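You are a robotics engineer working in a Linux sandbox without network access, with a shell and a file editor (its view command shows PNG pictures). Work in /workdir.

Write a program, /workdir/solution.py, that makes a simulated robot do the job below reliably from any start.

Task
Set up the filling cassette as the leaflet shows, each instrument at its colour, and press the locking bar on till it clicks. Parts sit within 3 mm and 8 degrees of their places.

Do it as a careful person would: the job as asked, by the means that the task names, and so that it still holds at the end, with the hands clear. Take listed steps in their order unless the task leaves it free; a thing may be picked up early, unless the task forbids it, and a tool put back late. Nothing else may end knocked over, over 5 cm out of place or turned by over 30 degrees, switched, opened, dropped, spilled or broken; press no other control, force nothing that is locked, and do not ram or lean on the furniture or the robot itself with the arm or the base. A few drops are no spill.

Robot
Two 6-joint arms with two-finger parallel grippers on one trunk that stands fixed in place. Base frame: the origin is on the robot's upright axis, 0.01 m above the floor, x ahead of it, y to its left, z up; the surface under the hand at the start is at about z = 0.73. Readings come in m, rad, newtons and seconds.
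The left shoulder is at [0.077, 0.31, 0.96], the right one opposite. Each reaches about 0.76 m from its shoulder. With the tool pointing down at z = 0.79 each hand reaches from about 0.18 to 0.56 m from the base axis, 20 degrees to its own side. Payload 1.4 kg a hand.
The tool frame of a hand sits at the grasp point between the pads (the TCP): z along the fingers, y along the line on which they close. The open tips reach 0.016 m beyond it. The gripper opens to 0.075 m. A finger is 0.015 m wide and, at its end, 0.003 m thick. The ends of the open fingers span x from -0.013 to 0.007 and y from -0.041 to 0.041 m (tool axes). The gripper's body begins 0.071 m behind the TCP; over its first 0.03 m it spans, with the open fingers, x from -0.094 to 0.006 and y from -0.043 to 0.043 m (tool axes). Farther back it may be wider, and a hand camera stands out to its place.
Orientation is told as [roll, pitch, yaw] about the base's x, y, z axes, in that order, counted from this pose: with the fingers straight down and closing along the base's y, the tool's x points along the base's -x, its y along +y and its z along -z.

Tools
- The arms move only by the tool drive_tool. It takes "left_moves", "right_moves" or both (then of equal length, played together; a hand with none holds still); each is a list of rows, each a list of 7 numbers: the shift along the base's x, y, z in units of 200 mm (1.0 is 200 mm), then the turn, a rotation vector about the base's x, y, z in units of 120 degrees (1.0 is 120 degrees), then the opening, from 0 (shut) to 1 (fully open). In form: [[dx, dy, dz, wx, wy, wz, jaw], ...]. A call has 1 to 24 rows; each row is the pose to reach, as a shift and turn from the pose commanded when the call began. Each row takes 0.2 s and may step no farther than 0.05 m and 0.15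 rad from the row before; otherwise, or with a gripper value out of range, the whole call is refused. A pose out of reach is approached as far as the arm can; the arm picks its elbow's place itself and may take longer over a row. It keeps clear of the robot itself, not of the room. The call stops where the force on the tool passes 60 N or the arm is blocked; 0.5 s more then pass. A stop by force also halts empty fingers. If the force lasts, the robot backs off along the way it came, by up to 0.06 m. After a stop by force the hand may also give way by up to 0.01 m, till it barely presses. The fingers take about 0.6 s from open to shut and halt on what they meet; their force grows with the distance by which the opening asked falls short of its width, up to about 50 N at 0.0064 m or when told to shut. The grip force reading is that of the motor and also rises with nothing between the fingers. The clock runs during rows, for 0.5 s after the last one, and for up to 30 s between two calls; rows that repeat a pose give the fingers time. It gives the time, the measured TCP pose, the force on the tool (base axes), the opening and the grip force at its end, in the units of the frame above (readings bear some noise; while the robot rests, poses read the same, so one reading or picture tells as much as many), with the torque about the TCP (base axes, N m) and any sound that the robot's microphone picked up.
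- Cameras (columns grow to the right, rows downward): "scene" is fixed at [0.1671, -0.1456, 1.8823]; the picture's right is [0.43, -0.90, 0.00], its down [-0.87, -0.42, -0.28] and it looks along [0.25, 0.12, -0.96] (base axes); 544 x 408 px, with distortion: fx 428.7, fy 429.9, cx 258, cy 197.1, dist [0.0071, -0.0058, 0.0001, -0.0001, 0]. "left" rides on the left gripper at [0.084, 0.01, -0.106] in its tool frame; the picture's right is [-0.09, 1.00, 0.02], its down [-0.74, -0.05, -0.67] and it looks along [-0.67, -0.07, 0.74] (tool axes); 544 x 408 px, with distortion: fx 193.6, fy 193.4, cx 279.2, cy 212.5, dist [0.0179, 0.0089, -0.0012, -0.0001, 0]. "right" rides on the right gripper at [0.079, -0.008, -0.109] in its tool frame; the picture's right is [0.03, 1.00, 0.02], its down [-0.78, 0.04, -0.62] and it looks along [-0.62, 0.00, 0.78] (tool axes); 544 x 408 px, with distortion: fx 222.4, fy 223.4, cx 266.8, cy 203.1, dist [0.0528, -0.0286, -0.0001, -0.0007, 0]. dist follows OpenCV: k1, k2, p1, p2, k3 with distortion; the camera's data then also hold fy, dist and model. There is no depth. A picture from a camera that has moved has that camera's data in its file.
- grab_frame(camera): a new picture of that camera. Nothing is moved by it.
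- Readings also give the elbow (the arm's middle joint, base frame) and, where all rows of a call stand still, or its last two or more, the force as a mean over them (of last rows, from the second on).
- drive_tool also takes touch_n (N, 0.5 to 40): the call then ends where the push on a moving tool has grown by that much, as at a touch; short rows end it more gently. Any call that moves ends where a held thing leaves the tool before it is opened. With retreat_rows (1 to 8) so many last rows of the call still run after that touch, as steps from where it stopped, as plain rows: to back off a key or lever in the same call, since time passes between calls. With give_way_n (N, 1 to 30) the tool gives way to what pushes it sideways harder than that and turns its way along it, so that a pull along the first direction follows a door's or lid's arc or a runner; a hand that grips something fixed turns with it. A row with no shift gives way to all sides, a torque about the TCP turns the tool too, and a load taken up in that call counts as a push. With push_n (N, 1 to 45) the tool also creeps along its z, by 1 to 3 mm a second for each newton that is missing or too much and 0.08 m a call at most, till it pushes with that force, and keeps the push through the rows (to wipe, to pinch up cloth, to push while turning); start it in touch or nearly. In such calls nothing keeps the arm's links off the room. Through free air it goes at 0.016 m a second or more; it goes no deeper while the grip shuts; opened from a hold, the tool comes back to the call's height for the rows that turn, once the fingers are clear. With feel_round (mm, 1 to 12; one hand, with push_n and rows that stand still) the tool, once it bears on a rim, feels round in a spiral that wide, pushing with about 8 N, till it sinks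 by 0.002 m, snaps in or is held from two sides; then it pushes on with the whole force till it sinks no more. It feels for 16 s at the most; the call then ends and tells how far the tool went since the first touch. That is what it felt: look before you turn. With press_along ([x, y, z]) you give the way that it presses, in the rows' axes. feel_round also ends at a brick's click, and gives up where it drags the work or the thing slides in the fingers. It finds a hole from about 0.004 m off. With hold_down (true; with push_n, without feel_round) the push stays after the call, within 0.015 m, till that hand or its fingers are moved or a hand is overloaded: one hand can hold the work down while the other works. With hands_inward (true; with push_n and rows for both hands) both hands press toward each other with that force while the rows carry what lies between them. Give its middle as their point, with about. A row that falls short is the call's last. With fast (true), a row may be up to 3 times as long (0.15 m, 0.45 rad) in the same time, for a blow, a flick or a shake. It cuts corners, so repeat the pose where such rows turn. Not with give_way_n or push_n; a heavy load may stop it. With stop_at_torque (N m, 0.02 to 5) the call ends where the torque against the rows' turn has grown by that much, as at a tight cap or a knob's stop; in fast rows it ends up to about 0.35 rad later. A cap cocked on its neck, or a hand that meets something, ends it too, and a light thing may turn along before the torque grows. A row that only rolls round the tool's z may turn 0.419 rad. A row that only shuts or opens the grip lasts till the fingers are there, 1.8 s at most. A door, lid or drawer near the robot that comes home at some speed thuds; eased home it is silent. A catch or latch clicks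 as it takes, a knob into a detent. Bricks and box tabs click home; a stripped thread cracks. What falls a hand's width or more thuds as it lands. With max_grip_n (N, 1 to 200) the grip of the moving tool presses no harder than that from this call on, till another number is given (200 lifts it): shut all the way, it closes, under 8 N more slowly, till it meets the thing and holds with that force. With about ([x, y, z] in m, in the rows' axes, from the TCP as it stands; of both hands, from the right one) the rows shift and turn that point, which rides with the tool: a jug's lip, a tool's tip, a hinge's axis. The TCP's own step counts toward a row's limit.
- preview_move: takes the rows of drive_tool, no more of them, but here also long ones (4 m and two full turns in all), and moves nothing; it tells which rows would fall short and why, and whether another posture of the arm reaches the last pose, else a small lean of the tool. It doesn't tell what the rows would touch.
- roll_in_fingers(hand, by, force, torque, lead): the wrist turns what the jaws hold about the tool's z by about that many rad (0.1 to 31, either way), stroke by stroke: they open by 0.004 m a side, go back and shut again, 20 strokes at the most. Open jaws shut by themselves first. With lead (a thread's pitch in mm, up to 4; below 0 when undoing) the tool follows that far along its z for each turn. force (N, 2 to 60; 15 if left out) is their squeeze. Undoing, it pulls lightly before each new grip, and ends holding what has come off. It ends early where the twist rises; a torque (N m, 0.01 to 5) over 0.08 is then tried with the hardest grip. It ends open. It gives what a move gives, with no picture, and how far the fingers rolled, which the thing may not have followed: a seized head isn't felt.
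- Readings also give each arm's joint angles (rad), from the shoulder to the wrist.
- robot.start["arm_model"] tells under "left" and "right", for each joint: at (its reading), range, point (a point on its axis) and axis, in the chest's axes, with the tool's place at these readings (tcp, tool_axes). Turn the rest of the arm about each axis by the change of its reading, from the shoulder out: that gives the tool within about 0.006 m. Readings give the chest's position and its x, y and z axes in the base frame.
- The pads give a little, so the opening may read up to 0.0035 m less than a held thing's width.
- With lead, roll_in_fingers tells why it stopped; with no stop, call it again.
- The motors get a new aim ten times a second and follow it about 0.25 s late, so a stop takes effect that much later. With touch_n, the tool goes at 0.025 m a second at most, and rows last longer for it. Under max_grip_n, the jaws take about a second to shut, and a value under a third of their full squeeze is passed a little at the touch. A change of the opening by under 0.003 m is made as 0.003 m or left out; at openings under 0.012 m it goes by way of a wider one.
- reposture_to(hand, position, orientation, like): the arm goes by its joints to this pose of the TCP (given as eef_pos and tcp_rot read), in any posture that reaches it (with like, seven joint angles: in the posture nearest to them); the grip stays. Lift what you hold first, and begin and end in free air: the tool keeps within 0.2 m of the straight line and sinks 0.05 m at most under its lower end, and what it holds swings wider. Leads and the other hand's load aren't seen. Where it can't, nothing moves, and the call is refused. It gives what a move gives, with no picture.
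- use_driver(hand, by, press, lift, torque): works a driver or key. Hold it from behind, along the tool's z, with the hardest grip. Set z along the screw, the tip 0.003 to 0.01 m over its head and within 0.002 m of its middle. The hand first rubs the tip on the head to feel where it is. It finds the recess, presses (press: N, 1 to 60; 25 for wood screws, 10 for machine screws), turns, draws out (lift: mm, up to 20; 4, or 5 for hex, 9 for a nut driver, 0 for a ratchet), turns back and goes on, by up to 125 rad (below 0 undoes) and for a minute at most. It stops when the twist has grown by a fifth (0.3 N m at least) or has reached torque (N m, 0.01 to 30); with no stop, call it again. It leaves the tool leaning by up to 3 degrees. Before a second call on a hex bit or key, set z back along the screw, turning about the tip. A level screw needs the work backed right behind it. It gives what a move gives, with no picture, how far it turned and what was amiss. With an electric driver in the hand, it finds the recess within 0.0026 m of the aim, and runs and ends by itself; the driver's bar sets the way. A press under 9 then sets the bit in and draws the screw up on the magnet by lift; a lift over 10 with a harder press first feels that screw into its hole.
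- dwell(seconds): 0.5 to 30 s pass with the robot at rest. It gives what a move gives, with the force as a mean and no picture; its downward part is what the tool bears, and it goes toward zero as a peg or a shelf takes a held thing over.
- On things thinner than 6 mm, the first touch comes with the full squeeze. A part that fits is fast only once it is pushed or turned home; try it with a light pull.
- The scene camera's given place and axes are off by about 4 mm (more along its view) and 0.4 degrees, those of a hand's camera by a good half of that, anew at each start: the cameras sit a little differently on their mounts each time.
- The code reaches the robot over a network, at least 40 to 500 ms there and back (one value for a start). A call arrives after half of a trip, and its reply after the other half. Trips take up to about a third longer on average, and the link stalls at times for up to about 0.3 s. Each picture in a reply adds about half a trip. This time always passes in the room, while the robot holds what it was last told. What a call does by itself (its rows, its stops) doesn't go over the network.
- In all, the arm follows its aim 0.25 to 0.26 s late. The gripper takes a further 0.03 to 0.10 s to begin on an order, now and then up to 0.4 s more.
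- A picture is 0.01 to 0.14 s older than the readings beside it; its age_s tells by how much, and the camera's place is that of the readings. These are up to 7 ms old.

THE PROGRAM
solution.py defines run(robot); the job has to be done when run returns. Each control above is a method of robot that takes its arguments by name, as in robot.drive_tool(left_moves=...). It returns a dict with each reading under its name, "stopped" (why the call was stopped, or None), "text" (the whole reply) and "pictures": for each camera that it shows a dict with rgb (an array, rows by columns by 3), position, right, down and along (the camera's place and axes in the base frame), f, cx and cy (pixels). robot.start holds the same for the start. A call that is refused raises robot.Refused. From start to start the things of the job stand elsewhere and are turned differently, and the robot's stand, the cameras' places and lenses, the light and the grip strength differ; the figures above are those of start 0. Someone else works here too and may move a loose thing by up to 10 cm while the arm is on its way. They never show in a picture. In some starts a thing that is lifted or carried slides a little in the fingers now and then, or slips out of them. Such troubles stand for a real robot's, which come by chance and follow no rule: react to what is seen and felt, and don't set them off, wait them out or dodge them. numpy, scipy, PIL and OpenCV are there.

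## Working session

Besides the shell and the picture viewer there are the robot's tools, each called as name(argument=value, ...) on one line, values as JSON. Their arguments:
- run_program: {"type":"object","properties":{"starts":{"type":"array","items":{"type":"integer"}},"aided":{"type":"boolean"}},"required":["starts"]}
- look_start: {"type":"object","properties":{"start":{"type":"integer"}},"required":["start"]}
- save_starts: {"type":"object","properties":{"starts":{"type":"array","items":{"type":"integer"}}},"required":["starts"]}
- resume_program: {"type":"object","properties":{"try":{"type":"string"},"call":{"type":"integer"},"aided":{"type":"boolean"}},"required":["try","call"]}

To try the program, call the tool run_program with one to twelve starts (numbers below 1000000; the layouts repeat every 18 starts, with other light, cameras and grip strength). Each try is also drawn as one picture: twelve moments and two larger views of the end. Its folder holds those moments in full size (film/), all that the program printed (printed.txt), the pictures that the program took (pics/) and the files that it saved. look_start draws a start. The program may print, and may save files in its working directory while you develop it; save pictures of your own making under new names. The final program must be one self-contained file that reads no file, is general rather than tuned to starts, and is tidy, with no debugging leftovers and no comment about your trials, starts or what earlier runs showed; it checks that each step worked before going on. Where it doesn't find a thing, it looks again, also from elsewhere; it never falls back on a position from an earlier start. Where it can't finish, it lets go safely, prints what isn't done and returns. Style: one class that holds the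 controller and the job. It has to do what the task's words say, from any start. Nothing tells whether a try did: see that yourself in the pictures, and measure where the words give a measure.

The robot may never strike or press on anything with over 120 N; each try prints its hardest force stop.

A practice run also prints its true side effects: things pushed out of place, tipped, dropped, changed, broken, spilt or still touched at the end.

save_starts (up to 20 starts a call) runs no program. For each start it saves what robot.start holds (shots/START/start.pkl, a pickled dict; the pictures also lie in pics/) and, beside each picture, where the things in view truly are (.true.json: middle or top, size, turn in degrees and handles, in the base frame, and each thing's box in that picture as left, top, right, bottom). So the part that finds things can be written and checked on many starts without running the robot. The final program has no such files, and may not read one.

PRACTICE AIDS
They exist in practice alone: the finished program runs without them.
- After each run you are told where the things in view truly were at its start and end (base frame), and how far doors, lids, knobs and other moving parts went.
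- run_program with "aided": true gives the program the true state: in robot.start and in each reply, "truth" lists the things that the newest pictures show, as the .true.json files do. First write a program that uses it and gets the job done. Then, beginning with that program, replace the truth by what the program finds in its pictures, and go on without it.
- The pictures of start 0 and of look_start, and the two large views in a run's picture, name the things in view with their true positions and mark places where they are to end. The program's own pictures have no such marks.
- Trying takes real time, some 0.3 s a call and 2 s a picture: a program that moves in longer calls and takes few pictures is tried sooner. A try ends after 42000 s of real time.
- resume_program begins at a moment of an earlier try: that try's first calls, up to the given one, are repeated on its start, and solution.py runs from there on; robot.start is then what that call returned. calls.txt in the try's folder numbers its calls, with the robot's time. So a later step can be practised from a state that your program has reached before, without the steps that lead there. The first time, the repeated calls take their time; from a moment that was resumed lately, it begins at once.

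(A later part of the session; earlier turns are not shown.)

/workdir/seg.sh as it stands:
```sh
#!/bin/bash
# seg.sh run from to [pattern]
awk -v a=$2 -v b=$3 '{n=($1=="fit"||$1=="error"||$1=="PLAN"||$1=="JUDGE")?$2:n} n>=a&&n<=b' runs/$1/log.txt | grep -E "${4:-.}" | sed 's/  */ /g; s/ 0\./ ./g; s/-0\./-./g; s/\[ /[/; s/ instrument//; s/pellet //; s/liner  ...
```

```bash
cd /workdir && cat src/3a_job.py && cat src/2b_parts.py
```

```text
# ---------------------------------------------------------------- the job

class CassetteJob:
    """The controller of both arms, and the job. A RuntimeError stands for a step that has to be tried anew."""

    def __init__(self, robot):
        self.robot = robot
        self.reply = robot.start
        self.unit = MM
        self.cassette = pose([0.45, -0.05, 0.745]) @ turn("z", -90)
        self.table = 0.74
        self.parts = make_parts()
        self.vacated = []
        self.astray = False
        self.dragged = []
        self.slack = 0
        self.clicked = False
        self.chance = np.random.default_rng(0)
        self.balance = {}
        self.arms = {}
        for hand in HANDS:
            told = self.read(hand)
            mount = inv(told) @ self.camera_pose(robot.start["pictures"][hand])
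            self.arms[hand] = Record(command=told, doubt=0.0, jaw=1.0, told_mount=mount, mount=mount,
                                     offsets=np.zeros(6), sag=np.zeros(6),
                                     held=None, hold=None, anchor=None, bias=None, lifted=False)

    # ------------------------------------------------------------ moving

    def read(self, hand):
        R = Rotation.from_euler("xyz", self.reply[hand + "_tcp_rot"]).as_matrix()
        return pose(self.reply[hand + "_eef_pos"], R) @ DOWN

    def gap(self, hand):
        return self.reply[hand + "_finger_gap"]

    def modelled(self, hand, told):
        """The true pose of the tool for a pose as the motors tell it."""
        arm, q = self.arms[hand], joints(hand, told)[0]
        bent = chain(hand, q + arm.offsets + arm.sag * gravity_torque(hand, q))[0]
        return nudged(told, difference(bent, chain(hand, q)[0]))

    def as_told(self, hand, true):
        told = true
        for _ in range(3):
            told = nudged(told, difference(true, self.modelled(hand, told)))
        return told

    def tool(self, hand):
        return self.modelled(hand, self.read(hand))

    def drive(self, hand, poses, **options):
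        """Plays commanded poses. A stop on the way is an error; the command is then about where the tool is."""
        arm = self.arms[hand]
        for first in range(0, len(poses), 24):
            batch = poses[first:first + 24]
            steps = [difference(T, arm.command) / ([0.2] * 3 + [np.radians(120)] * 3) for T in batch]
            rows = [[*map(float, step), float(arm.jaw)] for step in steps]
            self.reply = self.robot.drive_tool(**{hand + "_moves": rows}, **options)
            short = "out of reach" in self.reply["text"] and distance(self.read(hand), batch[-1], 0.15) > 0.012
            trouble = "a pose is out of reach" if short else self.reply["stopped"]
            arm.command, arm.doubt = (self.read(hand), 1.0) if trouble else (batch[-1], arm.doubt)
            self.clicked |= any(word in str(self.reply.get("heard")) for word in ("snap", "click"))
            if arm.held:
                arm.held.pose = self.tool(hand) @ arm.hold
            if trouble:
                raise RuntimeError(trouble)

    def move(self, hand, *targets, step=0.035):
        """Takes the tool through true poses. A command in doubt is averaged from where such moves end."""
        arm = self.arms[hand]
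        poses = [arm.command]
        for target in targets:
            poses += path(hand, poses[-1], self.as_told(hand, target), step)
        self.drive(hand, poses[1:] + poses[-1:] * 2)
        lag = difference(self.read(hand), arm.command)
        arm.doubt = 1.0 if distance(self.read(hand), arm.command, 0.15) > 0.009 else arm.doubt
        arm.command, arm.doubt = nudged(arm.command, arm.doubt * lag), arm.doubt / (1 + arm.doubt)

    def shift(self, hand, change, **options):
        """A short, slow move by a shift and turn from the commanded pose."""
        start, count = self.arms[hand].command, int(norm(change * [1, 1, 1, 0.1, 0.1, 0.1]) / 0.004) + 1
        self.drive(hand, [nudged(start, change * (k + 1) / count) for k in range(count)], **options)

    def steer(self, hand, target, share):
        """A short move to a true pose. The command leads by this share of what friction now holds the arm back."""
        command, limit = self.arms[hand].command, np.array([0.005] * 3 + [0.03] * 3)
        lead = np.clip(share * difference(command, self.read(hand)), -limit, limit)
        self.shift(hand, difference(nudged(self.as_told(hand, target), lead), command))

    def settle(self, hand, target, tolerance):
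        """Steers till the tool is within about the tolerance of a true pose."""
        for count in range(5):
            error = norm(difference(target, self.tool(hand)) * [1, 1, 0.5, 0.04, 0.04, 0.08])
            if error < tolerance * (1 + 0.2 * count):
                return
            self.steer(hand, target, 0.55 if error > 0.004 else 0.75)

    def sink(self, hand, target):
        self.steer(hand, raised(target, -MM), 0.45)

    def set_jaw(self, hand, gap, **options):
        arm = self.arms[hand]
        arm.jaw = np.clip(gap / JAW, 0, 1)
        self.drive(hand, [arm.command] * 2, **options)

    def travel(self, hand, target, height):
        """Up to the height at least, across, and down to the target."""
        self.move(hand, *[raised(T, max(height - T[2, 3], 0)) for T in (self.tool(hand), target)], target)

    def park(self, hand):
        target = pose([0.24, 0.48 * SIDE[hand], 0.96]) @ DOWN
        if norm(difference(target, self.tool(hand))[:3]) > 0.05:
            self.travel(hand, target, self.cassette[2, 3] + 0.1)

    def bring_in(self, hand, target):
        """Takes an empty hand to a pose, with the other hand out of its way."""
        self.park(HANDS[hand == HANDS[0]])
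        self.arms[hand].jaw = 1.0
        self.travel(hand, target, self.cassette[2, 3] + 0.09)

    # ------------------------------------------------------------ looking

    @staticmethod
    def camera_pose(picture):
        u, _, v = np.linalg.svd(np.array([picture["right"], picture["down"], picture["along"]], float).T)
        return pose(picture["position"], u @ v)

    def look(self, camera):
        picture = self.robot.grab_frame(camera=camera)["pictures"][camera]
        K = np.array([[picture["f"], 0, picture["cx"]], [0, picture.get("fy", picture["f"]), picture["cy"]], [0, 0, 1]])
        rgb = picture["rgb"].astype(np.float32) * self.balance.get(camera, np.float32(1))
        view = Record(name=camera, rgb=rgb, K=K, dist=np.array(picture.get("dist", np.zeros(5)), float),
                      camera=self.camera_pose(picture), free=np.ones(rgb.shape[:2], np.float32), maps={})
        view.n = self.robot.n  #dev
        if camera in HANDS:
            arm = self.arms[camera]
            view.told = view.camera @ inv(arm.told_mount)
            view.tool = self.modelled(camera, view.told)
            view.camera = view.tool @ arm.mount
            view.free -= cover(view, [apply(view.tool, h) for h in gripper_hulls(self.gap(camera))], 2)
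        return view

    def balance_colours(self, view, cassette):
        """Takes the cassette's steel floor for grey."""
        pixels = project(view, apply(cassette, (SLOTS + [5, 0, 0]) * self.unit))
        colours = sample(view.rgb, pixels)[sample(view.free, pixels) > 0.99]
        colours = colours[colours.max(1) < 235]
        if len(colours) > 20 and view.name not in self.balance:
            self.balance[view.name] = np.median(colours.mean(1, keepdims=True) / (colours + 1), axis=0)

    # ------------------------------------------------------------ calibrating

    def find_cassette(self, hand):
        """Looks over the table from several places till the cassette is seen."""
        for y, z, yaw in ((0.1, 0.92, 0), (-0.03, 0.95, -20), (0.2, 0.9, -35), (0.3, 1.0, 0)):
            target = pose([0.4, y * SIDE[hand], z]) @ turn("z", yaw * SIDE[hand]) @ turn("y", -20) @ DOWN
            self.travel(hand, target, 0.88)
            view = self.look(hand)
            found = search_cassette(view, self.cassette, self.unit, view.free)
            if found is not None:
                self.balance_colours(view, found)
                return view, found
        raise RuntimeError("the cassette was not found")

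    def survey_poses(self, hand, centre, count):
        """Reachable poses, as different as can be, from which the camera sees the cassette."""
        poses = []
        for yaw in range(-90, 91, 15):
            for pitch in (-30, -15, 0, 10):
                for roll in (-20, 0, 20):
                    for away in (0.2, 0.26, 0.32):
                        T = turn("z", yaw) @ turn("y", pitch) @ turn("x", roll) @ DOWN
                        poses.append(pose(centre) @ T @ pose(np.array([0.3, 0, -0.95]) * away - [0.08, 0, -0.11]))
        poses = np.array(poses)
        q, margin = joints(hand, poses)
        good = (margin > 0.25) & (poses[:, 2, 3] > centre[2] + 0.09) & (poses[:, 0, 3] < centre[0] + 0.04)
        poses, q = poses[good], q[good] * [2, 1, 1, 1, 1.5, 0.6]
        chosen = [int(norm(q - q.mean(0), axis=1).argmax())]
        while len(chosen) < count:
            chosen.append(int(norm(q[:, None] - q[chosen], axis=2).min(1).argmax()))
        return poses[sorted(chosen, key=lambda i: q[i, 5])]

    def calibrate(self):
        """Finds the joints' offsets and sag, the cameras' mounts, and the cassette's pose and size."""
        sights, tips = {}, {}
        for hand, other in (HANDS[::-1], HANDS):
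            self.park(other)
            sights[hand] = [self.find_cassette(hand)]
            self.cassette = self.levelled(sights[hand][0][1], self.cassette[2, 3])
            for target in self.survey_poses(hand, self.cassette[:3, 3], 7):
                self.move(hand, target)
                view = self.look(hand)
                found = search_cassette(view, sights[hand][-1][1], self.unit, view.free)
                if found is not None:
                    sights[hand].append((view, found))
            if len(sights[hand]) < 4:
                raise RuntimeError("the cassette could not be seen well enough to calibrate the arms")
            tips[hand] = finger_tips([view for view, _ in sights[hand]])
        self.solve_calibration(sights, tips)

    @staticmethod
    def levelled(T, height):
        return pose([T[0, 3], T[1, 3], height], rot(UP * np.arctan2(T[1, 0], T[0, 0])))

    def solve_calibration(self, sights, tips):
        usual_sag = np.array([0, 0.5, 3, 7, 8, 0]) / 1000
        arm_spread = np.r_[[0.04] * 6, np.array([0.01, 1, 3, 3, 5, 0.01]) / 1000, [0.0025] * 3, [0.004] * 3]
        spread = np.r_[arm_spread, arm_spread, [0.05] * 3, 0.001, 0.001, 0.2, 0.05]
        data = {}
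        for hand in HANDS:
            angles = [joints(hand, view.told)[0] for view, _ in sights[hand]]
            data[hand] = [(q, gravity_torque(hand, q), inv(found) @ view.camera)
                          for q, (view, found) in zip(angles, sights[hand])]

        def errors(x):
            v, out = x * spread, []
            for hand, own in zip(HANDS, v[:36].reshape(2, 18)):
                told_mount = self.arms[hand].told_mount
                mount = told_mount @ twist(own[12:])
                for q, torque, camera in data[hand]:
                    seen = self.cassette @ twist(v[36:42]) @ pose(camera[:3, 3] * (1 + v[42]), camera[:3, :3])
                    model = chain(hand, q + own[:6] + (usual_sag + own[6:12]) * torque)[0]
                    error = difference(model, seen @ inv(mount)) / ([0.0006] * 3 + [0.002] * 3)
                    out.append(error / (1 + error @ error / 20) ** 0.25)
                if tips[hand] is not None:
                    out.append((apply(mount @ inv(told_mount), tips[hand]) - FINGER_TIP * [1, 0, 1])
                               / [0.0004, 0.00015, 0.0005])
            return np.concatenate(out + [x])

        v = least_squares(errors, np.zeros(len(spread)), max_nfev=30).x * spread
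        for hand, own in zip(HANDS, v[:36].reshape(2, 18)):
            arm = self.arms[hand]
            arm.offsets, arm.sag, arm.mount = own[:6], usual_sag + own[6:12], arm.told_mount @ twist(own[12:])
        found = self.cassette @ twist(v[36:42])
        self.cassette = self.levelled(found, found[2, 3])
        self.unit *= 1 + v[42]
        self.table = self.cassette[2, 3] - FLOOR_HEIGHT * self.unit


# ---------------------------------------------------------------- finding parts

def hidden(shape, eye, points):
    """Whether the body lies between the eye and each point, all in the body's frame."""
    result = np.zeros(len(points), bool)
    for planes in shape.planes:
        near, far = points @ planes[:, :3].T + planes[:, 3] + 0.15, planes[:, :3] @ eye + planes[:, 3]
        crossing = near / (near - far + 1e-9)
        enter = np.where(near > 0, np.where(far > 0, 2, crossing), 0).max(1)
        leave = np.where((near <= 0) & (far > 0), crossing, 1).min(1)
        result |= enter < leave
    return result


def outline(view, shape, T, unit, others):
    """The points on a body's edges that the camera sees. Normals point out of the body's colour."""
    sight = apply(inv(T), view.camera[:3, 3]) / unit - shape.points
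    sight /= norm(sight, axis=1, keepdims=True)
    left, right = (sight * shape.left).sum(1), (sight * shape.right).sum(1)
    bend = (shape.left * shape.right).sum(1)
    border = np.where(bend > 0.99995, left > 0.35, (left > 0) != (right > 0))
    index = np.flatnonzero(border | ((bend < 0.75) & (np.minimum(left, right) > 0.12)))
    index = index[~hidden(shape, apply(inv(T), view.camera[:3, 3]) / unit, shape.points[index])]
    points = apply(T, shape.points[index] * unit)
    pixels = project(view, points)
    along = project(view, points + shape.steps[index] @ T[:3, :3].T * unit) - pixels
    lengths = norm(along, axis=1) + 1e-6
    normals = along[:, ::-1] * [-1, 1] * (np.where(left[index] > 0, 1, -1) / lengths)[:, None]
    seen = (sample(view.free, pixels[:, None] + normals[:, None] * [[-2], [2]]).min(1) > 0.99)
    seen &= apply(inv(view.camera), points)[:, 2] > 0.02
    for other in others:
        if norm(other.pose[:3, 3] - T[:3, 3]) < 0.17:
            back = inv(other.pose)
            seen &= ~hidden(other.kind.shape, apply(back, view.camera[:3, 3]) / unit, apply(back, points) / unit)
    return Record(points=points[seen], pixels=pixels[seen], normals=normals[seen], border=border[index][seen],
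                  drawn=bend[index][seen] > 0.99995, weights=np.minimum(lengths[seen] / 3, 1),
                  share=lengths[seen].sum() / (lengths.sum() + 1e-9))


def pixel_slopes(view, edges, frame, spread):
    """How the edge points' pixels move when the body makes each of the spread's moves."""
    moves = [frame @ twist(step) @ inv(frame) for step in spread * 0.01]
    return np.stack([project(view, apply(move, edges.points)) - edges.pixels for move in moves], -1) * 100


def gradients(image, sigma):
    smooth = blur(image, sigma)
    return cv2.Sobel(smooth, -1, 1, 0, ksize=1) / 2, cv2.Sobel(smooth, -1, 0, 1, ksize=1) / 2
< truncated lines 291-338 >
...th = peaks[rows, best] * slope[rows, best + 1]
    return np.clip(offsets, -3, 3), strength ** 2 / (strength ** 2 + 0.1 ** 2)


def agreement(offsets, strength):
    return strength * np.exp(-(offsets / 0.8) ** 2)


def solve_edges(edges, across, offsets, strength, start):
    """The move, in spreads, that fits the matched edges; the outline may also be a little fat or thin."""
    A, step = np.c_[across, 0.15 * edges.border], np.zeros(7)
    for scale in (1.0, 0.6, 0.4, 0.4):
        weights = edges.weights * strength / (1 + ((offsets - A @ step) / scale) ** 2) / 0.6 ** 2
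        step = np.linalg.solve(A.T * weights @ A + np.eye(7), A.T * weights @ offsets - np.r_[start, 0])
    return step[:6]


def fit_part(view, part, guess, frame, spread, unit, others=()):
    """The part's pose near a guess, or None. The spread's six rows are the guess's likely errors in the frame."""
    total, width = np.zeros(6), np.eye(6)
    for sigma in (4, 2, 1, 0, 0, 0):
        T = frame @ twist(total @ spread) @ inv(frame) @ guess
        edges = outline(view, part.kind.shape, T, unit, others)
        if edges.weights.sum() < 12:
            return None
        edges.tinted = edges.drawn if part.kind is HOLDER else edges.border
        slopes = pixel_slopes(view, edges, frame, spread)
        across = (slopes * edges.normals[..., None]).sum(1)
        stiffness = across.T @ across / len(across)
        if not sigma:
            offsets, strength = match_edges(view, edges)
            total += solve_edges(edges, across, offsets, strength, total)
        elif np.trace(stiffness) > sigma ** 2:
            total += search_edges(view, edges, slopes, part.colour, total, width, sigma)
            width = np.linalg.cholesky(inv(np.eye(6) + stiffness / (0.4 * sigma) ** 2)).T
    inner, outer = sample(likeness(view, part.colour), edges.pixels + edges.normals * [[[-1]], [[1]]])
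    if part.kind is HOLDER:
        wall = outline(view, PLAIN_WALL, T, unit, others)
        fill = 1 - (wall.weights @ match_edges(view, wall)[1] + 1) / (wall.weights.sum() + 8)
        tint = np.average((inner - outer) * edges.tinted, weights=edges.weights) / 2 + fill - 0.8
    else:
        body = cover(view, [apply(T, piece * unit) for piece in part.kind.shape.pieces], 0) * view.free
        fill = (body * likeness(view, part.colour)).sum() / (body.sum() + 1)
        tint = np.average(inner - outer, weights=edges.weights * edges.tinted + 1e-9)
    return Record(pose=frame @ twist(total @ spread) @ inv(frame) @ guess, edges=edges, share=edges.share,
                  edge=np.average(agreement(offsets, strength), weights=edges.weights), tint=tint, fill=fill)


def track_cassette(view, guess, shift, unit, others):
    """The cassette's pose close to a guess, or None. As the slots repeat, patches and rims have to fit best there."""
    fit = fit_part(view, PATTERN, guess, view.tool, np.diag([shift] * 3 + [2.5 * shift] * 3), unit, others)
    if fit is None or fit.edge < 0.42:
        return None
    points = apply(inv(fit.pose), fit.edges.points) / unit
    unique = (points[:, 2] > 1) | (abs(points[:, 1]) > 70)
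    points, normals, weights = points[unique], fit.edges.normals[unique], fit.edges.weights[unique]
    scores = []
    for step in box((0, -10, 10, -20, 20, -30, 30), (0, -20, 20), (0,)):
        edges = Record(pixels=project(view, apply(fit.pose, (points + step) * unit)), normals=normals)
        scores.append(weights @ agreement(*match_edges(view, edges)) / (weights.sum() + 5))
    bonus = 0.04 if norm(difference(fit.pose, guess)[:2]) < 0.005 else 0.0
    return fit.pose if scores[0] + bonus > max(0.3, *scores[1:]) else None


def merit(fit):
    return fit.edge + fit.tint if fit else -1.0


def convincing(part, fit, ease=0.0):
    """Whether a fit shows the part's edges and its colour; the ease counts as so much more of its edges."""
    if fit is None:
        return False
    edge = fit.edge + ease
    if part.colour in HUES:
        return fit.fill > 0.2 and edge > 0.25 and fit.fill + edge + fit.tint > 1.05 - ease
    if part.kind is HOLDER:
        return edge > 0.28 and fit.fill + 0.4 * edge > 0.9 and edge + fit.tint > 0.42
    return edge > 0.36 and fit.tint > 0.07 - ease / 4 and edge + fit.tint > 0.52


def resting(kind, rest, unit):
    """The pose of a part that lies this way with its middle over the origin."""
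    corners = apply(rest, kind.shape.corners) * unit
    middle = (corners.min(0) + corners.max(0)) / 2
    return pose(-np.r_[middle[:2], corners[:, 2].min()]) @ rest


def either_side(image, pixels, axis):
    return np.array([np.roll(image, side * pixels, axis) for side in (-1, 1)])


def blob_peaks(view, part, lying, middle, unit):
    """Scored poses around a place on a support at which a small part's colour shows."""
    grid = plane_grid(*[np.arange(-110, 111) * 0.002] * 2) + middle
    colour = sample(likeness(view, part.colour) * view.free, project(view, grid + UP * 14 * unit))
    score = blur(colour, 5) - blur(colour, 15)
    for v, u in np.argwhere((score == cv2.dilate(score, np.ones((9, 9)))) & (score > max(0.1, score.max() / 2))):
        for yaw in range(0, 180, 30):
            yield score[v, u], pose(grid[v, u]) @ turn("z", yaw) @ lying


def stripe_peaks(view, part, lying, middle, unit):
    """The same for a long part. An instrument also shows by its flanks and its two rows of rings."""
    corners = apply(lying, part.kind.shape.corners * unit)
    length, width = (2 * corners.max(0)[:2] / MM).astype(int)
    grid = plane_grid(*[np.arange(-220, 221) * MM] * 2)
    layers = sample(np.stack([likeness(view, part.colour) * view.free, np.log(view.rgb.mean(-1) + 25)], -1),
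                    project(view, grid + middle + UP * 0.55 * corners[:, 2].max()))
    for yaw in range(0, 180, 3):
        colour, light = cv2.split(cv2.warpAffine(layers, cv2.getRotationMatrix2D((220, 220), yaw, 1), (441, 441)))
        beside = either_side(cv2.blur(colour, (length, 3)), width // 2 + 3, 0).max(0)
        score = cv2.blur(colour, (length, width - 2)) - 0.5 * beside
        if part.kind is HANDLE:
            rings, flanks = np.tanh(25 * np.abs(gradients(light, 0.5)))
            score += either_side(cv2.blur(flanks - rings, (length, 3)), width // 2, 0).min(0)
            score += either_side(cv2.blur(rings, (15, 5)), length // 4, 1).min(0) - cv2.blur(rings, (31, 5))
        peaks = (score == cv2.dilate(score, np.ones((15, 15)))) & (score > max(0.15, 0.7 * score.max()))
        for v, u in np.argwhere(peaks):
            yield score[v, u], pose(middle) @ turn("z", yaw) @ pose(grid[v, u]) @ lying


def edge_peaks(view, part, lying, middle, unit):
    """The same for bare steel. It shows by edges on its outline, by none across its wall, and lying by its shading."""
    shifts = plane_grid(*[np.arange(-10, 10) * 0.002] * 2).reshape(-1, 1, 3)
    slopes = np.stack(gradients(np.log(view.rgb.mean(-1) + 25), 0.8), -1) * view.free[..., None] / 0.03
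    for tile in plane_grid(*[np.arange(-3, 4) * 0.04] * 2).reshape(-1, 3):
        for yaw in range(0, 1 if abs(lying[2, 2]) > 0.9 else 360, 18):
            T = pose(middle + tile) @ turn("z", yaw) @ lying
            score = 0
            for shape, sign in ((part.kind.shape, 1), (PLAIN_WALL, -1)):
                edges = outline(view, shape, T, unit, ())
                (nx, ny), weights = edges.normals[::2].T, edges.weights[::2]
                pixels = project(view, edges.points[::2] + shifts)
                factors = np.c_[nx * nx - ny * ny / 2, 3 * nx * ny, ny * ny - nx * nx / 2]
                signs = sign * np.tanh(10 * np.maximum((sample(edge_tensor(view, 1.5), pixels) * factors).sum(-1), 0))
                if shape is PLAIN_WALL and abs(lying[2, 2]) < 0.9:
                    gx, gy = np.moveaxis(sample(slopes, pixels), -1, 0)
                    signs += 0.7 * (np.tanh(abs(gx * ny - gy * nx)) - np.tanh(abs(gx * nx + gy * ny)))
                score = score + signs @ weights / (weights.sum() + 5)
            if score.max() > 0.2:
                yield score.max(), pose(shifts[score.argmax(), 0]) @ T


def part_candidates(view, part, rest, middle, unit):
    """A few different poses at which a part may lie in this way around a place on a support, best first."""
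    lying, kept, axis = resting(part.kind, rest, unit), [], 2 if len(part.turns) > 2 else 1
    reach = abs(part.kind.shape.corners).max(0) * unit * 0.5 + 0.008
    peaks = edge_peaks if part.kind is HOLDER else stripe_peaks if part.kind.long else blob_peaks
    for _, T in sorted(peaks(view, part, lying, middle, unit), key=lambda peak: -peak[0]):
        twins = [other for other in kept if (abs((inv(other) @ T)[:3, 3]) < reach).all()
                 and (part.kind.long or abs(other[:3, axis] @ T[:3, axis]) > 0.9)]
        if not twins and len(kept) < (4 if part.kind.long else 9):
            kept.append(T)
    return kept if abs(rest[2, 2]) > 0.9 else kept + [T @ inv(lying) @ turn("z", 180) @ lying for T in kept]


def wall_light(view, T, unit, heights):
    """The brightness of the holder's wall at these heights, from side to side."""
    eye = apply(inv(T), view.camera[:3, 3])
    angles = np.arctan2(eye[1], eye[0]) + np.arcsin(np.linspace(-0.8, 0.8, 13))
    return brightness(view, apply(T, np.array([[rot(UP * a) @ [12, 0, z] for a in angles] for z in heights]) * unit))


def telltale(view, part, fit, unit):
    """How plainly a part without a hue shows its rings or, the holder, the shading of its round wall; 1 is plain."""
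    if part.kind is HOLDER:
        wall = wall_light(view, fit.pose, unit, np.arange(8, 27, 1.5))
        profile = np.median(wall, axis=0)
        shading = np.median(abs(np.diff(profile))) - 0.3 * abs(wall - profile).mean()
        return max(shading / (0.018 if abs(fit.pose[2, 2]) > 0.7 else 0.05), (fit.tint - fit.fill + 0.8) / 0.1, 0)
    eye = apply(inv(fit.pose), view.camera[:3, 3]) * [0, 1, 1]
    lines = np.array([[rot(ALONG * angle) @ eye * 5 / norm(eye) + np.outer(np.arange(18, 34, 0.5), side * ALONG)
                       for angle in (-0.5, 0, 0.5)] for side in (-1, 1)])
    power = abs(np.fft.rfft(brightness(view, apply(fit.pose, lines * unit)).mean(1))) ** 2
    return 2 * (power[:, 4] / (power[:, 2:].sum(1) + 0.02)).max()


def credit(view, part, fit, unit):
    """Above zero for a fit that is likelier the part than something that only looks like it."""
    if fit is None:
        return -0.3
    stance = (0.2 * (part.kind is HOLDER), 0.2, 0.1)[round(fit.pose[2, 2])]
    signs = 1 if part.colour in HUES else min(telltale(view, part, fit, unit), 1)
    return merit(fit) + stance + 0.35 * signs - (1.2 if part.colour in COLOURS[6:] else 1.0)


def mirror_lead(view, T, unit):
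    """How much more a round, plain head shows at the +x end of the mirror's handle than at the other."""
    strengths = []
    for x in (72.5, -72.5):
        points = apply(T, np.array([circle(radius, 0, x) for radius in np.arange(0.5, 13)]) * unit)
        seen = sample(view.free, project(view, points)).min(0) > 0.99
        if seen.mean() < 0.6:
            return 0.0
        steps = abs(np.diff(brightness(view, points), axis=0))[:, seen]
        strengths.append(np.median(steps[6:].max(0)) - 1.2 * np.median(steps[:6].max(0)))
    return strengths[0] - strengths[1]


def by_the_ends(view, part, T, unit):
    """A long part's pose, shifted so that its colour shows from end to end; a rail's by whole teeth."""
    step, heights = (26, (15,)) if part.kind is RAIL else (3, (2, 4))
    count, spare = round(2 * part.kind.shape.corners.max() / step), 80 // step
    starts = (np.arange(count + 2 * spare) - spare - count / 2) * step
    cells = np.array([box((x + 0.15 * step, x + 0.85 * step), (0,), heights) for x in starts])
    pixels = project(view, apply(T, cells * unit))
    shows = sample(likeness(view, part.colour) * view.free, pixels).max(1) - 0.3 * sample(view.free, pixels).min(1)
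    shifts = np.arange(-spare, spare + 1)
    best = np.argmax(np.convolve(shows, np.ones(count), "valid") - 0.1 * abs(shifts))
    return T @ pose(ALONG * step * unit * shifts[best])


def teeth_show(view, T, unit):
    """Whether light and shade alternate along what this pose takes for the rail's plain underside."""
    points = apply(T, np.outer(np.arange(-91, 91), ALONG).reshape(7, 26, 3) * unit)
    light = brightness(view, points)[sample(view.free, project(view, points)).min(1) > 0.99]
    return 2 * (np.ptp(light, axis=1) > 0.22).sum() > len(light)


def end_for_end(part, T, unit):
    return T @ pose(UP * part.kind.shape.corners.max() * unit) @ turn("x", 180)


def right_way_round(view, part, T, unit):
    """A round part's pose, turned end for end if the cup's dark mouth or the seam at the holder's foot says so."""
    if part.kind is HOLDER:
        depths = []
        for heights in (np.arange(1.5, 8, 0.5), np.arange(26.5, 33, 0.5)):
            light = wall_light(view, T, unit, heights).mean(1)
            depths.append((np.minimum(light[:-6], light[6:]) - light[3:-3]).max())
        wrong = abs(T[2, 2]) < 0.7 and depths[1] > max(depths[0], 0) + 0.015
    else:
        eye = apply(inv(T), view.camera[:3, 3]) / unit - UP * 14
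        blue = cover(view, [apply(T, CUP.shape.corners * unit)], 0) * view.free * likeness(view, part.colour) > 0.5
        pixels = project(view, apply(T, circle(5, 14 + np.copysign(14, eye[2])) * unit))
        if abs(eye[2]) - 14 < 0.22 * norm(eye) or blue.sum() < 30 or sample(view.free, pixels).min() < 0.99:
            return T
        shine = np.median(sample(view.rgb[..., 1], pixels)) / np.percentile(view.rgb[blue, 1], 90)
        view.shine = shine  #dev
        wrong = shine > 0.56 if eye[2] > 0 else shine < 0.46
    return end_for_end(part, T, unit) if wrong else T


def burs_show(view, T, unit):
    """How plainly the burs show where this pose of their stand puts them: as dark lines, and as marks on its top."""
    red, sight = np.log(view.rgb[..., 0] + 25), view.camera[:3, 3] - apply(T, UP * 24.5 * unit)
    aside = np.cross(T[:3, 2], sight)
    burs = apply(T, box((-5, 5), (-14, 0, 14), range(25, 38, 2)) * unit)
    left, bur, right = sample(red, project(view, burs + aside / norm(aside) * unit * [[[-2.5]], [[0]], [[2.5]]]))
    top = project(view, apply(T, box(range(-7, 8, 2), np.linspace(-17, 17, 33), (24.5,)) * unit))
    seen = sight @ T[:3, 2] > 0.2 * norm(sight) and sample(view.free, top).mean() > 0.9
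    thirds = sample(red, top).reshape(8, 3, 11)
    marks = np.median((thirds[..., [0, -1]].min(-1) - thirds.min(-1)).mean(0))
    return max(np.mean(np.minimum(left, right) - bur), 0) + seen * (marks - 0.04)


def by_the_burs(view, T, unit):
    """The bur stand's pose, turned so that its burs are on the face where they show."""
    middle = pose(UP * 12.4 * unit)
    poses = [T @ middle @ turn("y", angle) @ inv(middle) for angle in (0, 90, 180, 270)]
    return max(poses, key=lambda P: burs_show(view, P, unit) + 0.017 * (P is poses[0]) - (P[2, 2] < -0.7))
```

```bash
cd /workdir && ./seg.sh 033_start55 360 520 'SETBACK|search|found|confirm|PLAN|DROP|gap' | head -120
```

```text
PLAN 365 holder right yaw -15 pitch 5 roll 0 > yaw 50 pitch 5 roll 0 cost .1 [. -. 21.3] 
 gap -1.4 21.1
DROP 377 holder
SETBACK 377 dropped for a test
 search holder [458.6 -245.5]
 search holder [528.6 -245.5]
 search holder [383.6 -245.5]
 found 383 holder [385.7 -168.8 751.3] [-. 1. -.]
 confirm 385 [-.18, -.11]
 found 385 holder [384.6 -161.5 757.1] [-. 1. .]
PLAN 385 holder right yaw 6 pitch -20 roll 13 > yaw -7 pitch 46 roll 5 cost 8.2 [-1.4 5.4 22.2] [396.9 -392.7 740.9]
 gap -25.4 .0
SETBACK 395 the holder is not in the fingers
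 search holder [385.8 -167.9]
 found 400 holder [394.2 -86.8 737.1] [-. -. 1.]
PLAN 400 holder right yaw 75 pitch 10 roll 0 > yaw 50 pitch 10 roll 0 cost .8 [-. -. 27.1] 
SETBACK 402 the holder is not where it was
 search holder [385.8 -167.9]
 found 404 holder [519.5 -214.8 748.7] [-. 1. .]
 confirm 406 [-.52, -.5, -.54, -.39]
 search holder [455.8 -167.9]
 found 408 holder [408. -161.6 758.6] [0. 1. .]
 confirm 410 [-.11, -.14]
 found 410 holder [409.6 -164.2 750.6] [ . 1. -.]
PLAN 410 holder right yaw 6 pitch 35 roll -0 > yaw -81 pitch -31 roll -0 cost 9.8 [. 6.6 22.2] [ 378.6 -274.1 740.9]
SETBACK 412 the holder is not where it was
 search holder [385.8 -167.9]
 found 414 holder [479.4 -153.4 753.5] [-. 1. .]
 confirm 416 [-.45, -.42]
 search holder [455.8 -167.9]
 search holder [310.8 -167.9]
 search holder [420. -30.]
 found 422 holder [392.6 -113.3 741.2] [ .3 -.1 .9]
 confirm 424 [-.19, -.17]
 found 422 holder [392.7 -113.3 741.2] [ .3 -.1 .9]
PLAN 424 holder right yaw 28 pitch 15 roll -13 > yaw 51 pitch -1 roll 0 cost .4 [-. -. 22.1] 
SETBACK 426 the holder is not where it was
 search holder [385.8 -167.9]
 search holder [455.8 -167.9]
 found 430 holder [437.2 -160. 753.1] [0. 1. .]
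 confirm 432 [-.28, -.27, .01, .0]
 found 432 holder [420.6 -158. 748.8] [-. 1. -.]
PLAN 432 holder right yaw -84 pitch -5 roll 0 > yaw -10 pitch -5 roll 0 cost 3.6 [-. 3.4 17.9] [381.6 -256.4 749.1]
SETBACK 437 the holder has moved
 search holder [386.2 -160.2]
 search holder [456.2 -160.2]
 found 443 holder [435.3 -159.7 753.5] [-. 1. .]
 confirm 445 [-.34, -.37]
 search holder [311.2 -160.2]
 found 447 holder [237.4 -140.4 750. ] [ . 1. -.]
 confirm 449 [-.33, -.38, -.18, -.2]
 found 449 holder [229.6 -119.8 742.9] [ . 1. -.]
PLAN 449 holder right yaw -84 pitch -30 roll 0 > yaw 9 pitch 36 roll 0 cost 4.9 [-. 1.1 22.2] [387.7 -333.4 740.9]
SETBACK 450 a pose is out of reach
 search holder [229.6 -119.8]
 found 452 holder [173.2 -110.3 749.3] [ . 1. -.]
SETBACK 453 a pose is out of reach
 search holder [173.2 -110.3]
 found 455 holder [202.1 -115.3 744.9] [-. 1. -.]
 confirm 457 [-.55, -.59, -.05, -.04]
 found 457 holder [217.3 -89. 741.1] [.3 -.1 .9]
PLAN 457 holder right yaw 44 pitch 15 roll -16 > yaw 50 pitch 4 roll 0 cost .3 [-. -. 22.] 
SETBACK 458 a pose is out of reach
```

```bash
cd /workdir && cat slip.py | head -80; sed -n 1,187p src/1b_shapes.py | grep -n "HOLDER\|def make_parts\|mirages" ; sed -n 150,187p src/1b_shapes.py
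```

```text
# truth of the held part in the tool frame, per hold (frame offset taken from the cassette)
from rec import *
NAMES=['silicone rail']*2+['red mirror','orange','yellow','green','blue','purple','white','black','pellet','liner cup','red bur','locking']
def true_of(v,i,near):
    L=[t for t in v.truth if t['name'].startswith(NAMES[i])]
    return min(L,key=lambda t:norm(np.array(t['centre'])-near)) if L else None
if __name__=='__main__':
  for d in sorted(glob.glob('runs/'+sys.argv[1]+'*')):
    R=load(d[5:]); print('==',d); ns=sorted(R.shots)
    for m,n in zip(ns,ns[1:]):
        w,v=R.shots[m],R.shots[n]
        if v.held and not w.held:
            i=v.held[0]; a,b=true_of(w,i,w.tool[:3,3]),true_of(v,i,v.tool[:3,3])
            if a and b:
                h=lambda t:(t['foot_top_z'][1]-t['foot_top_z'][0])*1e3
                dz=((b['centre'][2]-v.tool[2,3])-(a['centre'][2]-w.tool[2,3]))*1e3
                if len(sys.argv)>2 or abs(h(b)-h(a))>3.5 or abs(dz)>3.5: print(m,NAMES[i][:6],v.name[0],angles(w.tool),'pad',apply(inv(v.held[1]),PAD)*1e3,'gap %.1f %.1f'%(w.gap*1e3,v.gap*1e3),'h %.0f>%.0f dz %.1f'%(h(a),h(b),dz))
128:HOLDER = round_kind(make_shape([lathed((10.5, 0), (12, 2), (12, 33.9))], rim(6.9, 34.4, -1) + rim(8.95, 34, 1)), 21, 24)
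179:def make_parts():
183:    rows += [("pellet holder", HOLDER, "line", (117, -60, 0), 0), ("liner cup", CUP, "navy", (117, -3, 0), 0),
186:                   turns=kind.turns[:1] if colour == "red" else kind.turns, seated=False, mirages=[])
PATCHES = np.array([[(x, y, 0) for y in (-79, 79)] for x in LANES[:6]])
SLOTS = np.array([(x + 0.25, y - 0.25, 0) for x in range(-135, 136, 10) for y in range(-60, 61, 20)])
RIMS = [(0, 0, 17.4, 144, 94, 7), (117, -60, 6.3, 14.3, 14.3, 14.3), (117, -3, 6.3, 17.3, 17.3, 17.3),
        (117, 55, 6.6, 14.6, 24.5, 1)]
FLOOR_HEIGHT = 6.0
OUTLINE = np.array([145, 95])
CASSETTE = ([box((-145, 145), (-95, 95), (-FLOOR_HEIGHT, 0)), box((100, 135), (-75, 81), (0, 7))]
            + [box((140 * side, 145 * side), (-95, 95), (0, 18)) for side in (-1, 1)]
            + [box((-145, 145), (90 * side, 95 * side), (0, 18)) for side in (-1, 1)]
            + [box((x - 8, x + 8), (y - 9, y + 9), (0, 7)) for x in (-102, 54) for y in (-40, 40)]
            + [circle(radius, top, x) for x in (-133, 85) for radius, top in ((5.5, 20.5), (3.3, 30))])


def cassette_pattern():
    """What shows of the cassette: the floor's slots and patches, and the rims of the wall and the sockets."""
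    figures = [rounded(x, y, 0, 2.05, 7.1, 2.05) for x, y, _ in SLOTS]
    figures += [rounded(x + 0.25, y - 0.25, 0, 9.7, 9, 2) for x in LANES for y in (-80.8, 80.8)]
    figures += [rounded(*place[:3], *np.subtract(place[3:], 0.9 * side))[::side] for place in RIMS for side in (1, -1)]
    shape = make_shape([], [edge for figure in figures for edge in loop(figure)])
    walls = [np.vstack([rounded(x, y, z, *size) for z in (0, 6.3)]) for x, y, _, *size in RIMS[1:]]
    for side in (-1, 1):
        walls += [box((143 * side, 145 * side), (-95, 95), (0, 17)), box((-145, 145), (93 * side, 95 * side), (0, 17))]
    shape.planes = make_shape(walls).planes
    return Record(name="cassette", kind=Record(shape=shape), colour="black")


PATTERN = cassette_pattern()


def make_parts():
    """The parts in the leaflet's order, each with its seat in the cassette."""
    rows = [("rail", RAIL, "teal", (-24, y, 0), 0) for y in (40, -40)]
    rows += [(colour + " instrument", HANDLE, colour, (x, 0, 14.7), 90) for colour, x in zip(COLOURS, LANES)]
    rows += [("pellet holder", HOLDER, "line", (117, -60, 0), 0), ("liner cup", CUP, "navy", (117, -3, 0), 0),
             ("bur stand", STAND, "copper", (117, 55, 0), 0), ("locking bar", BAR, "pink", (-24, 0, 20.5), 0)]
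    return [Record(name=name, kind=kind, colour=colour, place=np.array(place), yaw=yaw, pose=None, last=None,
                   turns=kind.turns[:1] if colour == "red" else kind.turns, seated=False, mirages=[])
            for name, kind, colour, place, yaw in rows]
```

```bash
cd /workdir && ./seg.sh 033_start55 378 384 | head -120; cat dev/drop.py
```

```text
 fit 379 cup [.9 -2.3 -.6 .4 .4 -. ] sh .66 e .73 t .24 f .64 
 fit 379 bur stand [-.7 -2.6 1.5 3.1 2.6 32.5] sh 1.00 e .81 t .82 f .91 
 fit 379 locking bar [-. -.6 1.1 -2.2 -2.1 -3. ] sh 1.00 e .71 t .55 f .87 
 fit 379 holder [-.3 -.3 .6 .3 .7 -. ] sh 1.00 e .18 t .07 f .87 NO
 fit 379 holder [-4.3 -.1 2.8 28.1 62. -. ] sh .96 e .21 t .07 f .87 NO
 fit 379 holder [1.1 -1.1 -.3 -.8 -.3 . ] sh .41 e .52 t -.23 f .57 NO
 fit 379 holder [-.5 -1.5 3.6 -80.2 -102.8 . ] sh .55 e .63 t -.21 f .59 NO
 fit 379 holder [-.1 7.5 -. -.2 -.7 -. ] sh .40 e .27 t .11 f .91 NO
 fit 379 holder [-.4 5.5 2.6 -17.1 90.8 . ] sh .49 e .24 t .09 f .88 NO
 fit 379 holder [-.4 .3 .8 .1 .1 -. ] sh .49 e .31 t .13 f .93 
 fit 379 holder [-1.1 .3 2.1 37.8 -55.4 -. ] sh .50 e .35 t .13 f .95 
 fit 379 holder [-1.1 -.9 .3 -.2 . -. ] sh 1.00 e .19 t .16 f .96 NO
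 fit 379 holder [-5.2 .9 1.7 73.6 154.2 -. ] sh 1.00 e .17 t .11 f .91 NO
 fit 379 holder [1.9 -.6 -.8 .3 .5 -. ] sh .86 e .40 t -.35 f .39 NO
 fit 379 holder [-3.6 -3.3 3.9 24.2 59.2 . ] sh .96 e .39 t -.32 f .42 NO
 fit 379 holder None
 fit 379 holder None
 fit 379 holder [-.1 1.9 -4.8 -.6 . -. ] sh 1.00 e .15 t .14 f .93 NO
 fit 379 holder [-1.6 -2. -3.2 -90.3 21.7 -. ] sh 1.00 e .17 t .16 f .95 NO
 fit 379 holder [1.8 1.2 -1.8 -.4 .4 . ] sh 1.00 e .16 t .09 f .89 NO
 fit 379 holder [3.4 .5 -4.1 -45.1 -14.8 -. ] sh 1.00 e .17 t .11 f .91 NO
 fit 379 holder [1.1 -. 1.2 -. .2 40.5] sh .94 e .30 t -.05 f .75 NO
 fit 379 holder [.9 -1. 3. 1.3 -40.6 12.8] sh .93 e .36 t -.06 f .74 NO
 fit 379 holder [-2.2 1.1 -.4 .1 -.1 16.6] sh .77 e .30 t -.18 f .63 NO
 fit 379 holder [-.9 1.2 .4 52.6 -39.4 3. ] sh .76 e .29 t -.21 f .60 NO
 fit 379 holder [-.3 -.1 -.8 -.1 -. -22.4] sh .69 e .38 t -.07 f .73 NO
 fit 379 holder [6.2 4.5 -4.2 1.6 19.9 75.5] sh .71 e .48 t -.06 f .74 
 fit 379 holder [3.3 1.1 -2.4 -.1 -.1 102.9] sh .86 e .43 t .12 f .92 
 fit 379 holder [-.2 -5. .3 -69.8 4.9 70. ] sh .59 e .07 t .16 f .96 NO
 fit 379 holder [1.6 -7.6 -2.5 -.2 -.1 103.2] sh .88 e .39 t .13 f .93 
 fit 379 holder [-.6 -6.2 -4.3 -47.6 6.8 86.6] sh .68 e .13 t .17 f .97 NO
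 fit 379 holder [-.4 -6.4 -.3 .1 -. -157.5] sh .46 e .33 t -.09 f .70 NO
 fit 379 holder [-5.5 -47.5 1.6 -3079.1 -48.7 -24.8] sh .45 e .37 t -.09 f .71 NO
 fit 379 holder [-6.2 3.8 -.3 . -. 96.8] sh 1.00 e .24 t -.02 f .78 NO
 fit 379 holder [28.2 5. 5.6 -134.6 3066.6 -17.9] sh 1.00 e .32 t -.04 f .76 NO
 fit 379 holder [-1.1 -.9 -.2 -. . -27.4] sh .61 e .36 t -.12 f .68 NO
 fit 379 holder [-6.2 -1.1 9.3 -218.5 183.4 -46.4] sh .57 e .42 t .07 f .88 
 fit 379 holder [2.7 .4 -.7 . . 49.8] sh .92 e .35 t -.13 f .67 NO
 fit 379 holder [4.7 1.3 -2.7 19.2 27.8 74.4] sh .93 e .37 t -.12 f .68 NO
 fit 379 holder [2.5 -1.6 -1.4 . -. 103.6] sh 1.00 e .30 t -.07 f .73 NO
 fit 379 holder [. -1.7 1.5 -19. -2.3 37.6] sh 1.00 e .27 t -.05 f .75 NO
 fit 379 holder [-1.1 1.1 -.1 -. .1 -43.5] sh .62 e .37 t -.10 f .70 NO
 fit 379 holder [-7. .1 10.5 -264.2 201. -121.7] sh .61 e .52 t .07 f .88 
 fit 379 holder [1.5 2.8 -.3 -.1 . -154.6] sh .42 e .37 t -.08 f .70 NO
 fit 379 holder [-3.7 -37.2 -.3 -3091.1 83.2 -3.6] sh .49 e .33 t -.10 f .71 NO
 fit 379 holder [.3 -.1 -2.7 -.2 -. 3.8] sh .86 e .34 t .12 f .92 
 fit 379 holder [-1.7 -2.7 .2 -46.9 16.2 147.6] sh .83 e .25 t .14 f .94 NO
 fit 379 holder [5.5 -7. -2.9 . -. 99.6] sh .83 e .45 t .12 f .92 
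 fit 379 holder [1.5 -6. -.4 -140.5 -13.5 -27.7] sh .38 e .24 t -.00 f .80 NO
 fit 379 holder [-2.3 36.3 -2.3 -3136.4 -178.7 .2] sh .87 e .43 t -.12 f .68 NO
 fit 379 holder [9.2 4.8 -5.8 -152.2 21.7 -59.3] sh .76 e .41 t -.17 f .63 NO
 fit 379 holder [-5.3 7.7 -.9 -. .1 92.6] sh 1.00 e .26 t -.03 f .77 NO
 fit 379 holder [-7.7 4.2 7.7 27.6 -77.5 90.2] sh 1.00 e .31 t -.05 f .75 NO
 fit 379 holder [-2.4 -.8 -.4 .1 -.1 22.6] sh .77 e .30 t -.20 f .61 NO
 fit 379 holder [-1.3 -.6 .2 46.4 -32. 16.2] sh .76 e .29 t -.20 f .60 NO
 fit 379 holder [2.7 2.2 -.7 -. -.1 65.4] sh .88 e .31 t -.11 f .69 NO
 fit 379 holder [3. 2.5 -1.4 16.6 13. 68.3] sh .86 e .33 t -.11 f .69 NO
 fit 379 holder [.9 -4.3 .2 -.1 -. . ] sh .37 e .29 t .11 f .91 NO
 fit 379 holder [.9 .1 -3.9 183.3 -50. -. ] sh .39 e .28 t .07 f .88 NO
 fit 379 holder [-1.7 -.5 1. .3 .2 . ] sh .92 e .22 t .10 f .90 NO
 fit 379 holder [3.6 .9 -2.5 -7. 131.1 -. ] sh .91 e .25 t .06 f .86 NO
 fit 379 holder [2.5 .9 .3 -.8 .1 . ] sh .41 e .55 t -.18 f .62 NO
 fit 379 holder [-4.1 3.2 5.2 -68.2 -99.4 -. ] sh .58 e .73 t -.22 f .58 NO
 fit 379 holder [-.6 -.9 .4 .1 -. -. ] sh .57 e .36 t .14 f .94 
 fit 379 holder [-1.8 -2.1 1.9 31.7 -1.4 -. ] sh .56 e .35 t .13 f .93 
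 fit 379 holder [1.7 -.2 -3.9 .2 -.8 . ] sh .76 e .27 t .12 f .92 NO
 fit 379 holder [-.2 -.1 -2.5 29.3 -63.2 . ] sh .74 e .31 t .12 f .92 
 fit 379 holder [.2 2.2 -3.9 -.1 -.1 -. ] sh 1.00 e .25 t .06 f .86 NO
 fit 379 holder [-.2 1.5 -2.3 -69.4 14.9 -. ] sh 1.00 e .23 t -.02 f .78 NO
 fit 379 holder [-3.5 3.2 1. .1 .4 . ] sh .74 e .43 t -.40 f .40 NO
 fit 379 holder [-9.6 -2.9 7.4 -16.4 -138.6 -. ] sh .95 e .52 t -.39 f .41 NO
 fit 379 holder [-1.5 -2.2 1.2 -.2 -. . ] sh 1.00 e .16 t .17 f .97 NO
 fit 379 holder [-3.1 -2.1 4.7 -108.4 34.4 -. ] sh 1.00 e .19 t .17 f .97 NO
 fit 379 holder [11.8 -15.6 5. 1. 1.9 . ] sh 1.00 e .44 t -.34 f .46 NO
 fit 379 holder [-4.7 4.7 -7.2 -110.4 -155.9 . ] sh .69 e .27 t -.03 f .77 NO
 search holder [528.6 -245.5]
 fit 381 cup [-1.7 .7 .8 2.4 .8 . ] sh 1.00 e .83 t .28 f .71 
 fit 381 bur stand [-1.2 .3 .8 -1.6 -2.7 -7.7] sh 1.00 e .74 t .65 f .88 
 fit 381 holder [-5. -1.7 6.7 -.9 -.3 . ] sh .95 e .35 t -.19 f .61 NO
 fit 381 holder [-5.9 -1.7 10. -24.9 -23.5 . ] sh .96 e .38 t -.20 f .60 NO
 fit 381 holder [.4 -. -.8 -. -1.3 -. ] sh .93 e .29 t -.05 f .75 NO
 fit 381 holder [5.3 -.3 -1. -5.6 -146. . ] sh .87 e .33 t .07 f .88 NO
 fit 381 holder [-.8 -.2 -.3 -. -.1 -. ] sh .91 e .17 t .08 f .88 NO
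 fit 381 holder [-1.3 -1.3 -1.3 -42.9 3. . ] sh .91 e .21 t -.39 f .40 NO
 fit 381 holder [7.7 -6.7 -1.4 -.1 .8 -. ] sh 1.00 e .24 t .00 f .78 NO
 fit 381 holder [-3.7 -.1 7.5 310.3 258. . ] sh 1.00 e .38 t .19 f .98 
 fit 381 holder [-3.7 -.9 1.1 -.6 -.8 -. ] sh 1.00 e .36 t -.26 f .51 NO
 fit 381 holder [-2.3 -3.4 -. -98.6 -24.3 -. ] sh 1.00 e .34 t -.25 f .53 NO
 fit 381 holder [-2.5 .1 -1.3 -.4 -.1 . ] sh 1.00 e .18 t .12 f .91 NO
 fit 381 holder [.6 -1.4 -.6 -37.2 -72.6 -. ] sh .97 e .19 t .16 f .95 NO
 fit 381 holder [2.9 -. -5.2 -. .2 -. ] sh .94 e .19 t .08 f .88 NO
 fit 381 holder [1.1 -2.2 .1 -81.6 24. -. ] sh .96 e .17 t .08 f .88 NO
 fit 381 holder [3.1 .4 -2.9 -.1 .4 . ] sh .78 e .22 t .07 f .88 NO
 fit 381 holder [-4.4 2.3 -3.7 61. 213.4 . ] sh .71 e .28 t .07 f .88 NO
 fit 381 holder [1. -2.2 1.5 .3 -.6 -. ] sh .97 e .34 t -.23 f .53 NO
 fit 381 holder [7. -2.3 -2.7 -71.9 -140.2 -. ] sh .99 e .31 t -.19 f .55 NO
 fit 381 holder [3.8 3.2 -3.6 . -.5 86.4] sh 1.00 e .41 t -.06 f .74 NO
 fit 381 holder [4.8 3.8 -4.6 34.8 -51.4 57.2] sh 1.00 e .46 t -.12 f .68 NO
 fit 381 holder [-3.1 -34. .4 -2981.4 990. -. ] sh .74 e .13 t .13 f .93 NO
 fit 381 holder [5.9 -.9 7. 1.9 21.4 110.4] sh .96 e .21 t .11 f .91 NO
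 fit 381 holder [-2.2 -.2 .4 . -.4 86.5] sh .94 e .34 t -.05 f .75 NO
 fit 381 holder [-1.5 -1.8 3.3 11.1 -119. 17.8] sh .91 e .39 t -.02 f .78 NO
 fit 381 holder [8.8 -11.6 .6 . -.2 90. ] sh 1.00 e .42 t -.02 f .78 NO
 fit 381 holder [2.4 -5.2 -13.1 -35.2 -4.3 96.6] sh 1.00 e .39 t .02 f .82 NO
 fit 381 holder [1.6 -.4 -3.2 -. .1 86.8] sh .84 e .64 t -.26 f .54 NO
 fit 381 holder [3.6 1.7 -6.1 16.9 -25.9 68.5] sh .83 e .57 t -.25 f .55 NO
 fit 381 holder [-1.1 3.6 .3 -. -.2 10.4] sh .48 e .22 t .04 f .84 NO
 fit 381 holder [.5 2.7 4.3 1. -260.5 95.7] sh .60 e .37 t .05 f .85 NO
 fit 381 holder [-1.7 -2. 1.2 -.1 -. -38.9] sh 1.00 e .42 t -.10 f .70 NO
 fit 381 holder [-3. -4.4 5. 7.8 -17. 78.9] sh 1.00 e .49 t -.08 f .72 NO
 fit 381 holder [6.4 -1.2 1.3 -. -. 116.9] sh .60 e .12 t .17 f .97 NO
 fit 381 holder [10.6 -5.3 4.2 -21.8 -23.7 -7.2] sh .86 e .06 t .12 f .92 NO
 fit 381 holder [35.6 5. . -736.9 3053.9 -. ] sh .27 e .50 t -.05 f .75 
 fit 381 holder [35.4 2.7 -2.6 694.6 -2981.8 -9.3] sh .24 e .41 t -.02 f .78 NO
 fit 381 holder [3. .3 -3.9 . .1 80.9] sh .92 e .41 t -.06 f .74 NO
 fit 381 holder [3.4 1.3 -3.2 24.2 5.7 35.1] sh .92 e .40 t -.07 f .73 NO
 fit 381 holder [6.7 -. -.1 . -. 34.5] sh .67 e .09 t .14 f .94 NO
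 fit 381 holder [7.9 -6.6 .2 -55.6 -21.7 102.7] sh .60 e .02 t .15 f .95 NO
 fit 381 holder [-1.1 -3. .4 . . 81.3] sh .94 e .32 t -.03 f .77 NO
 fit 381 holder [-4.1 -4. 1.6 13.1 -34.3 59.6] sh .93 e .40 t -.02 f .78 NO
# development only: lets each part fall once during its first carry, and goes on after a failure
_carry, _install = CassetteJob.carry, CassetteJob.install
def carry(self, hand, goal, height):
    arm = self.arms[hand]; part = arm.held; i = next(i for i, p in enumerate(self.parts) if p is part)
    rng = np.random.default_rng(int(self.unit * 1e9) + i + SEED)
    if getattr(part, 'dropped', 0) or rng.random() - ALWAYS > (0.3 if part.kind is HANDLE and i < 8 else 0.6 if i < 10 else 1): part.dropped = 1; return _carry(self, hand, goal, height)
    part.dropped = 1; drive = self.drive
    def cut(hand, poses, **o):
        if len(poses) < 8: return drive(hand, poses, **o)
        k = rng.integers(2, len(poses) - 1); drive(hand, poses[:k]); arm.jaw = (self.gap(hand) + .004) / JAW; drive(hand, poses[k:k + 2]); log('DROP', self.robot.n, part.name)
        arm.held = None; raise RuntimeError('dropped for a test')
    self.drive = cut
    try: _carry(self, hand, goal, height)
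    finally: del self.drive
def install(self, part):
    if getattr(part, 'given_up', 0): return
    try: _install(self, part)
    except RuntimeError as e: part.given_up = 1; log('GIVEUP', self.robot.n, part.name, e); self.look('scene'); raise
CassetteJob.carry, CassetteJob.install = carry, install
SEED = 500; ALWAYS = False
```

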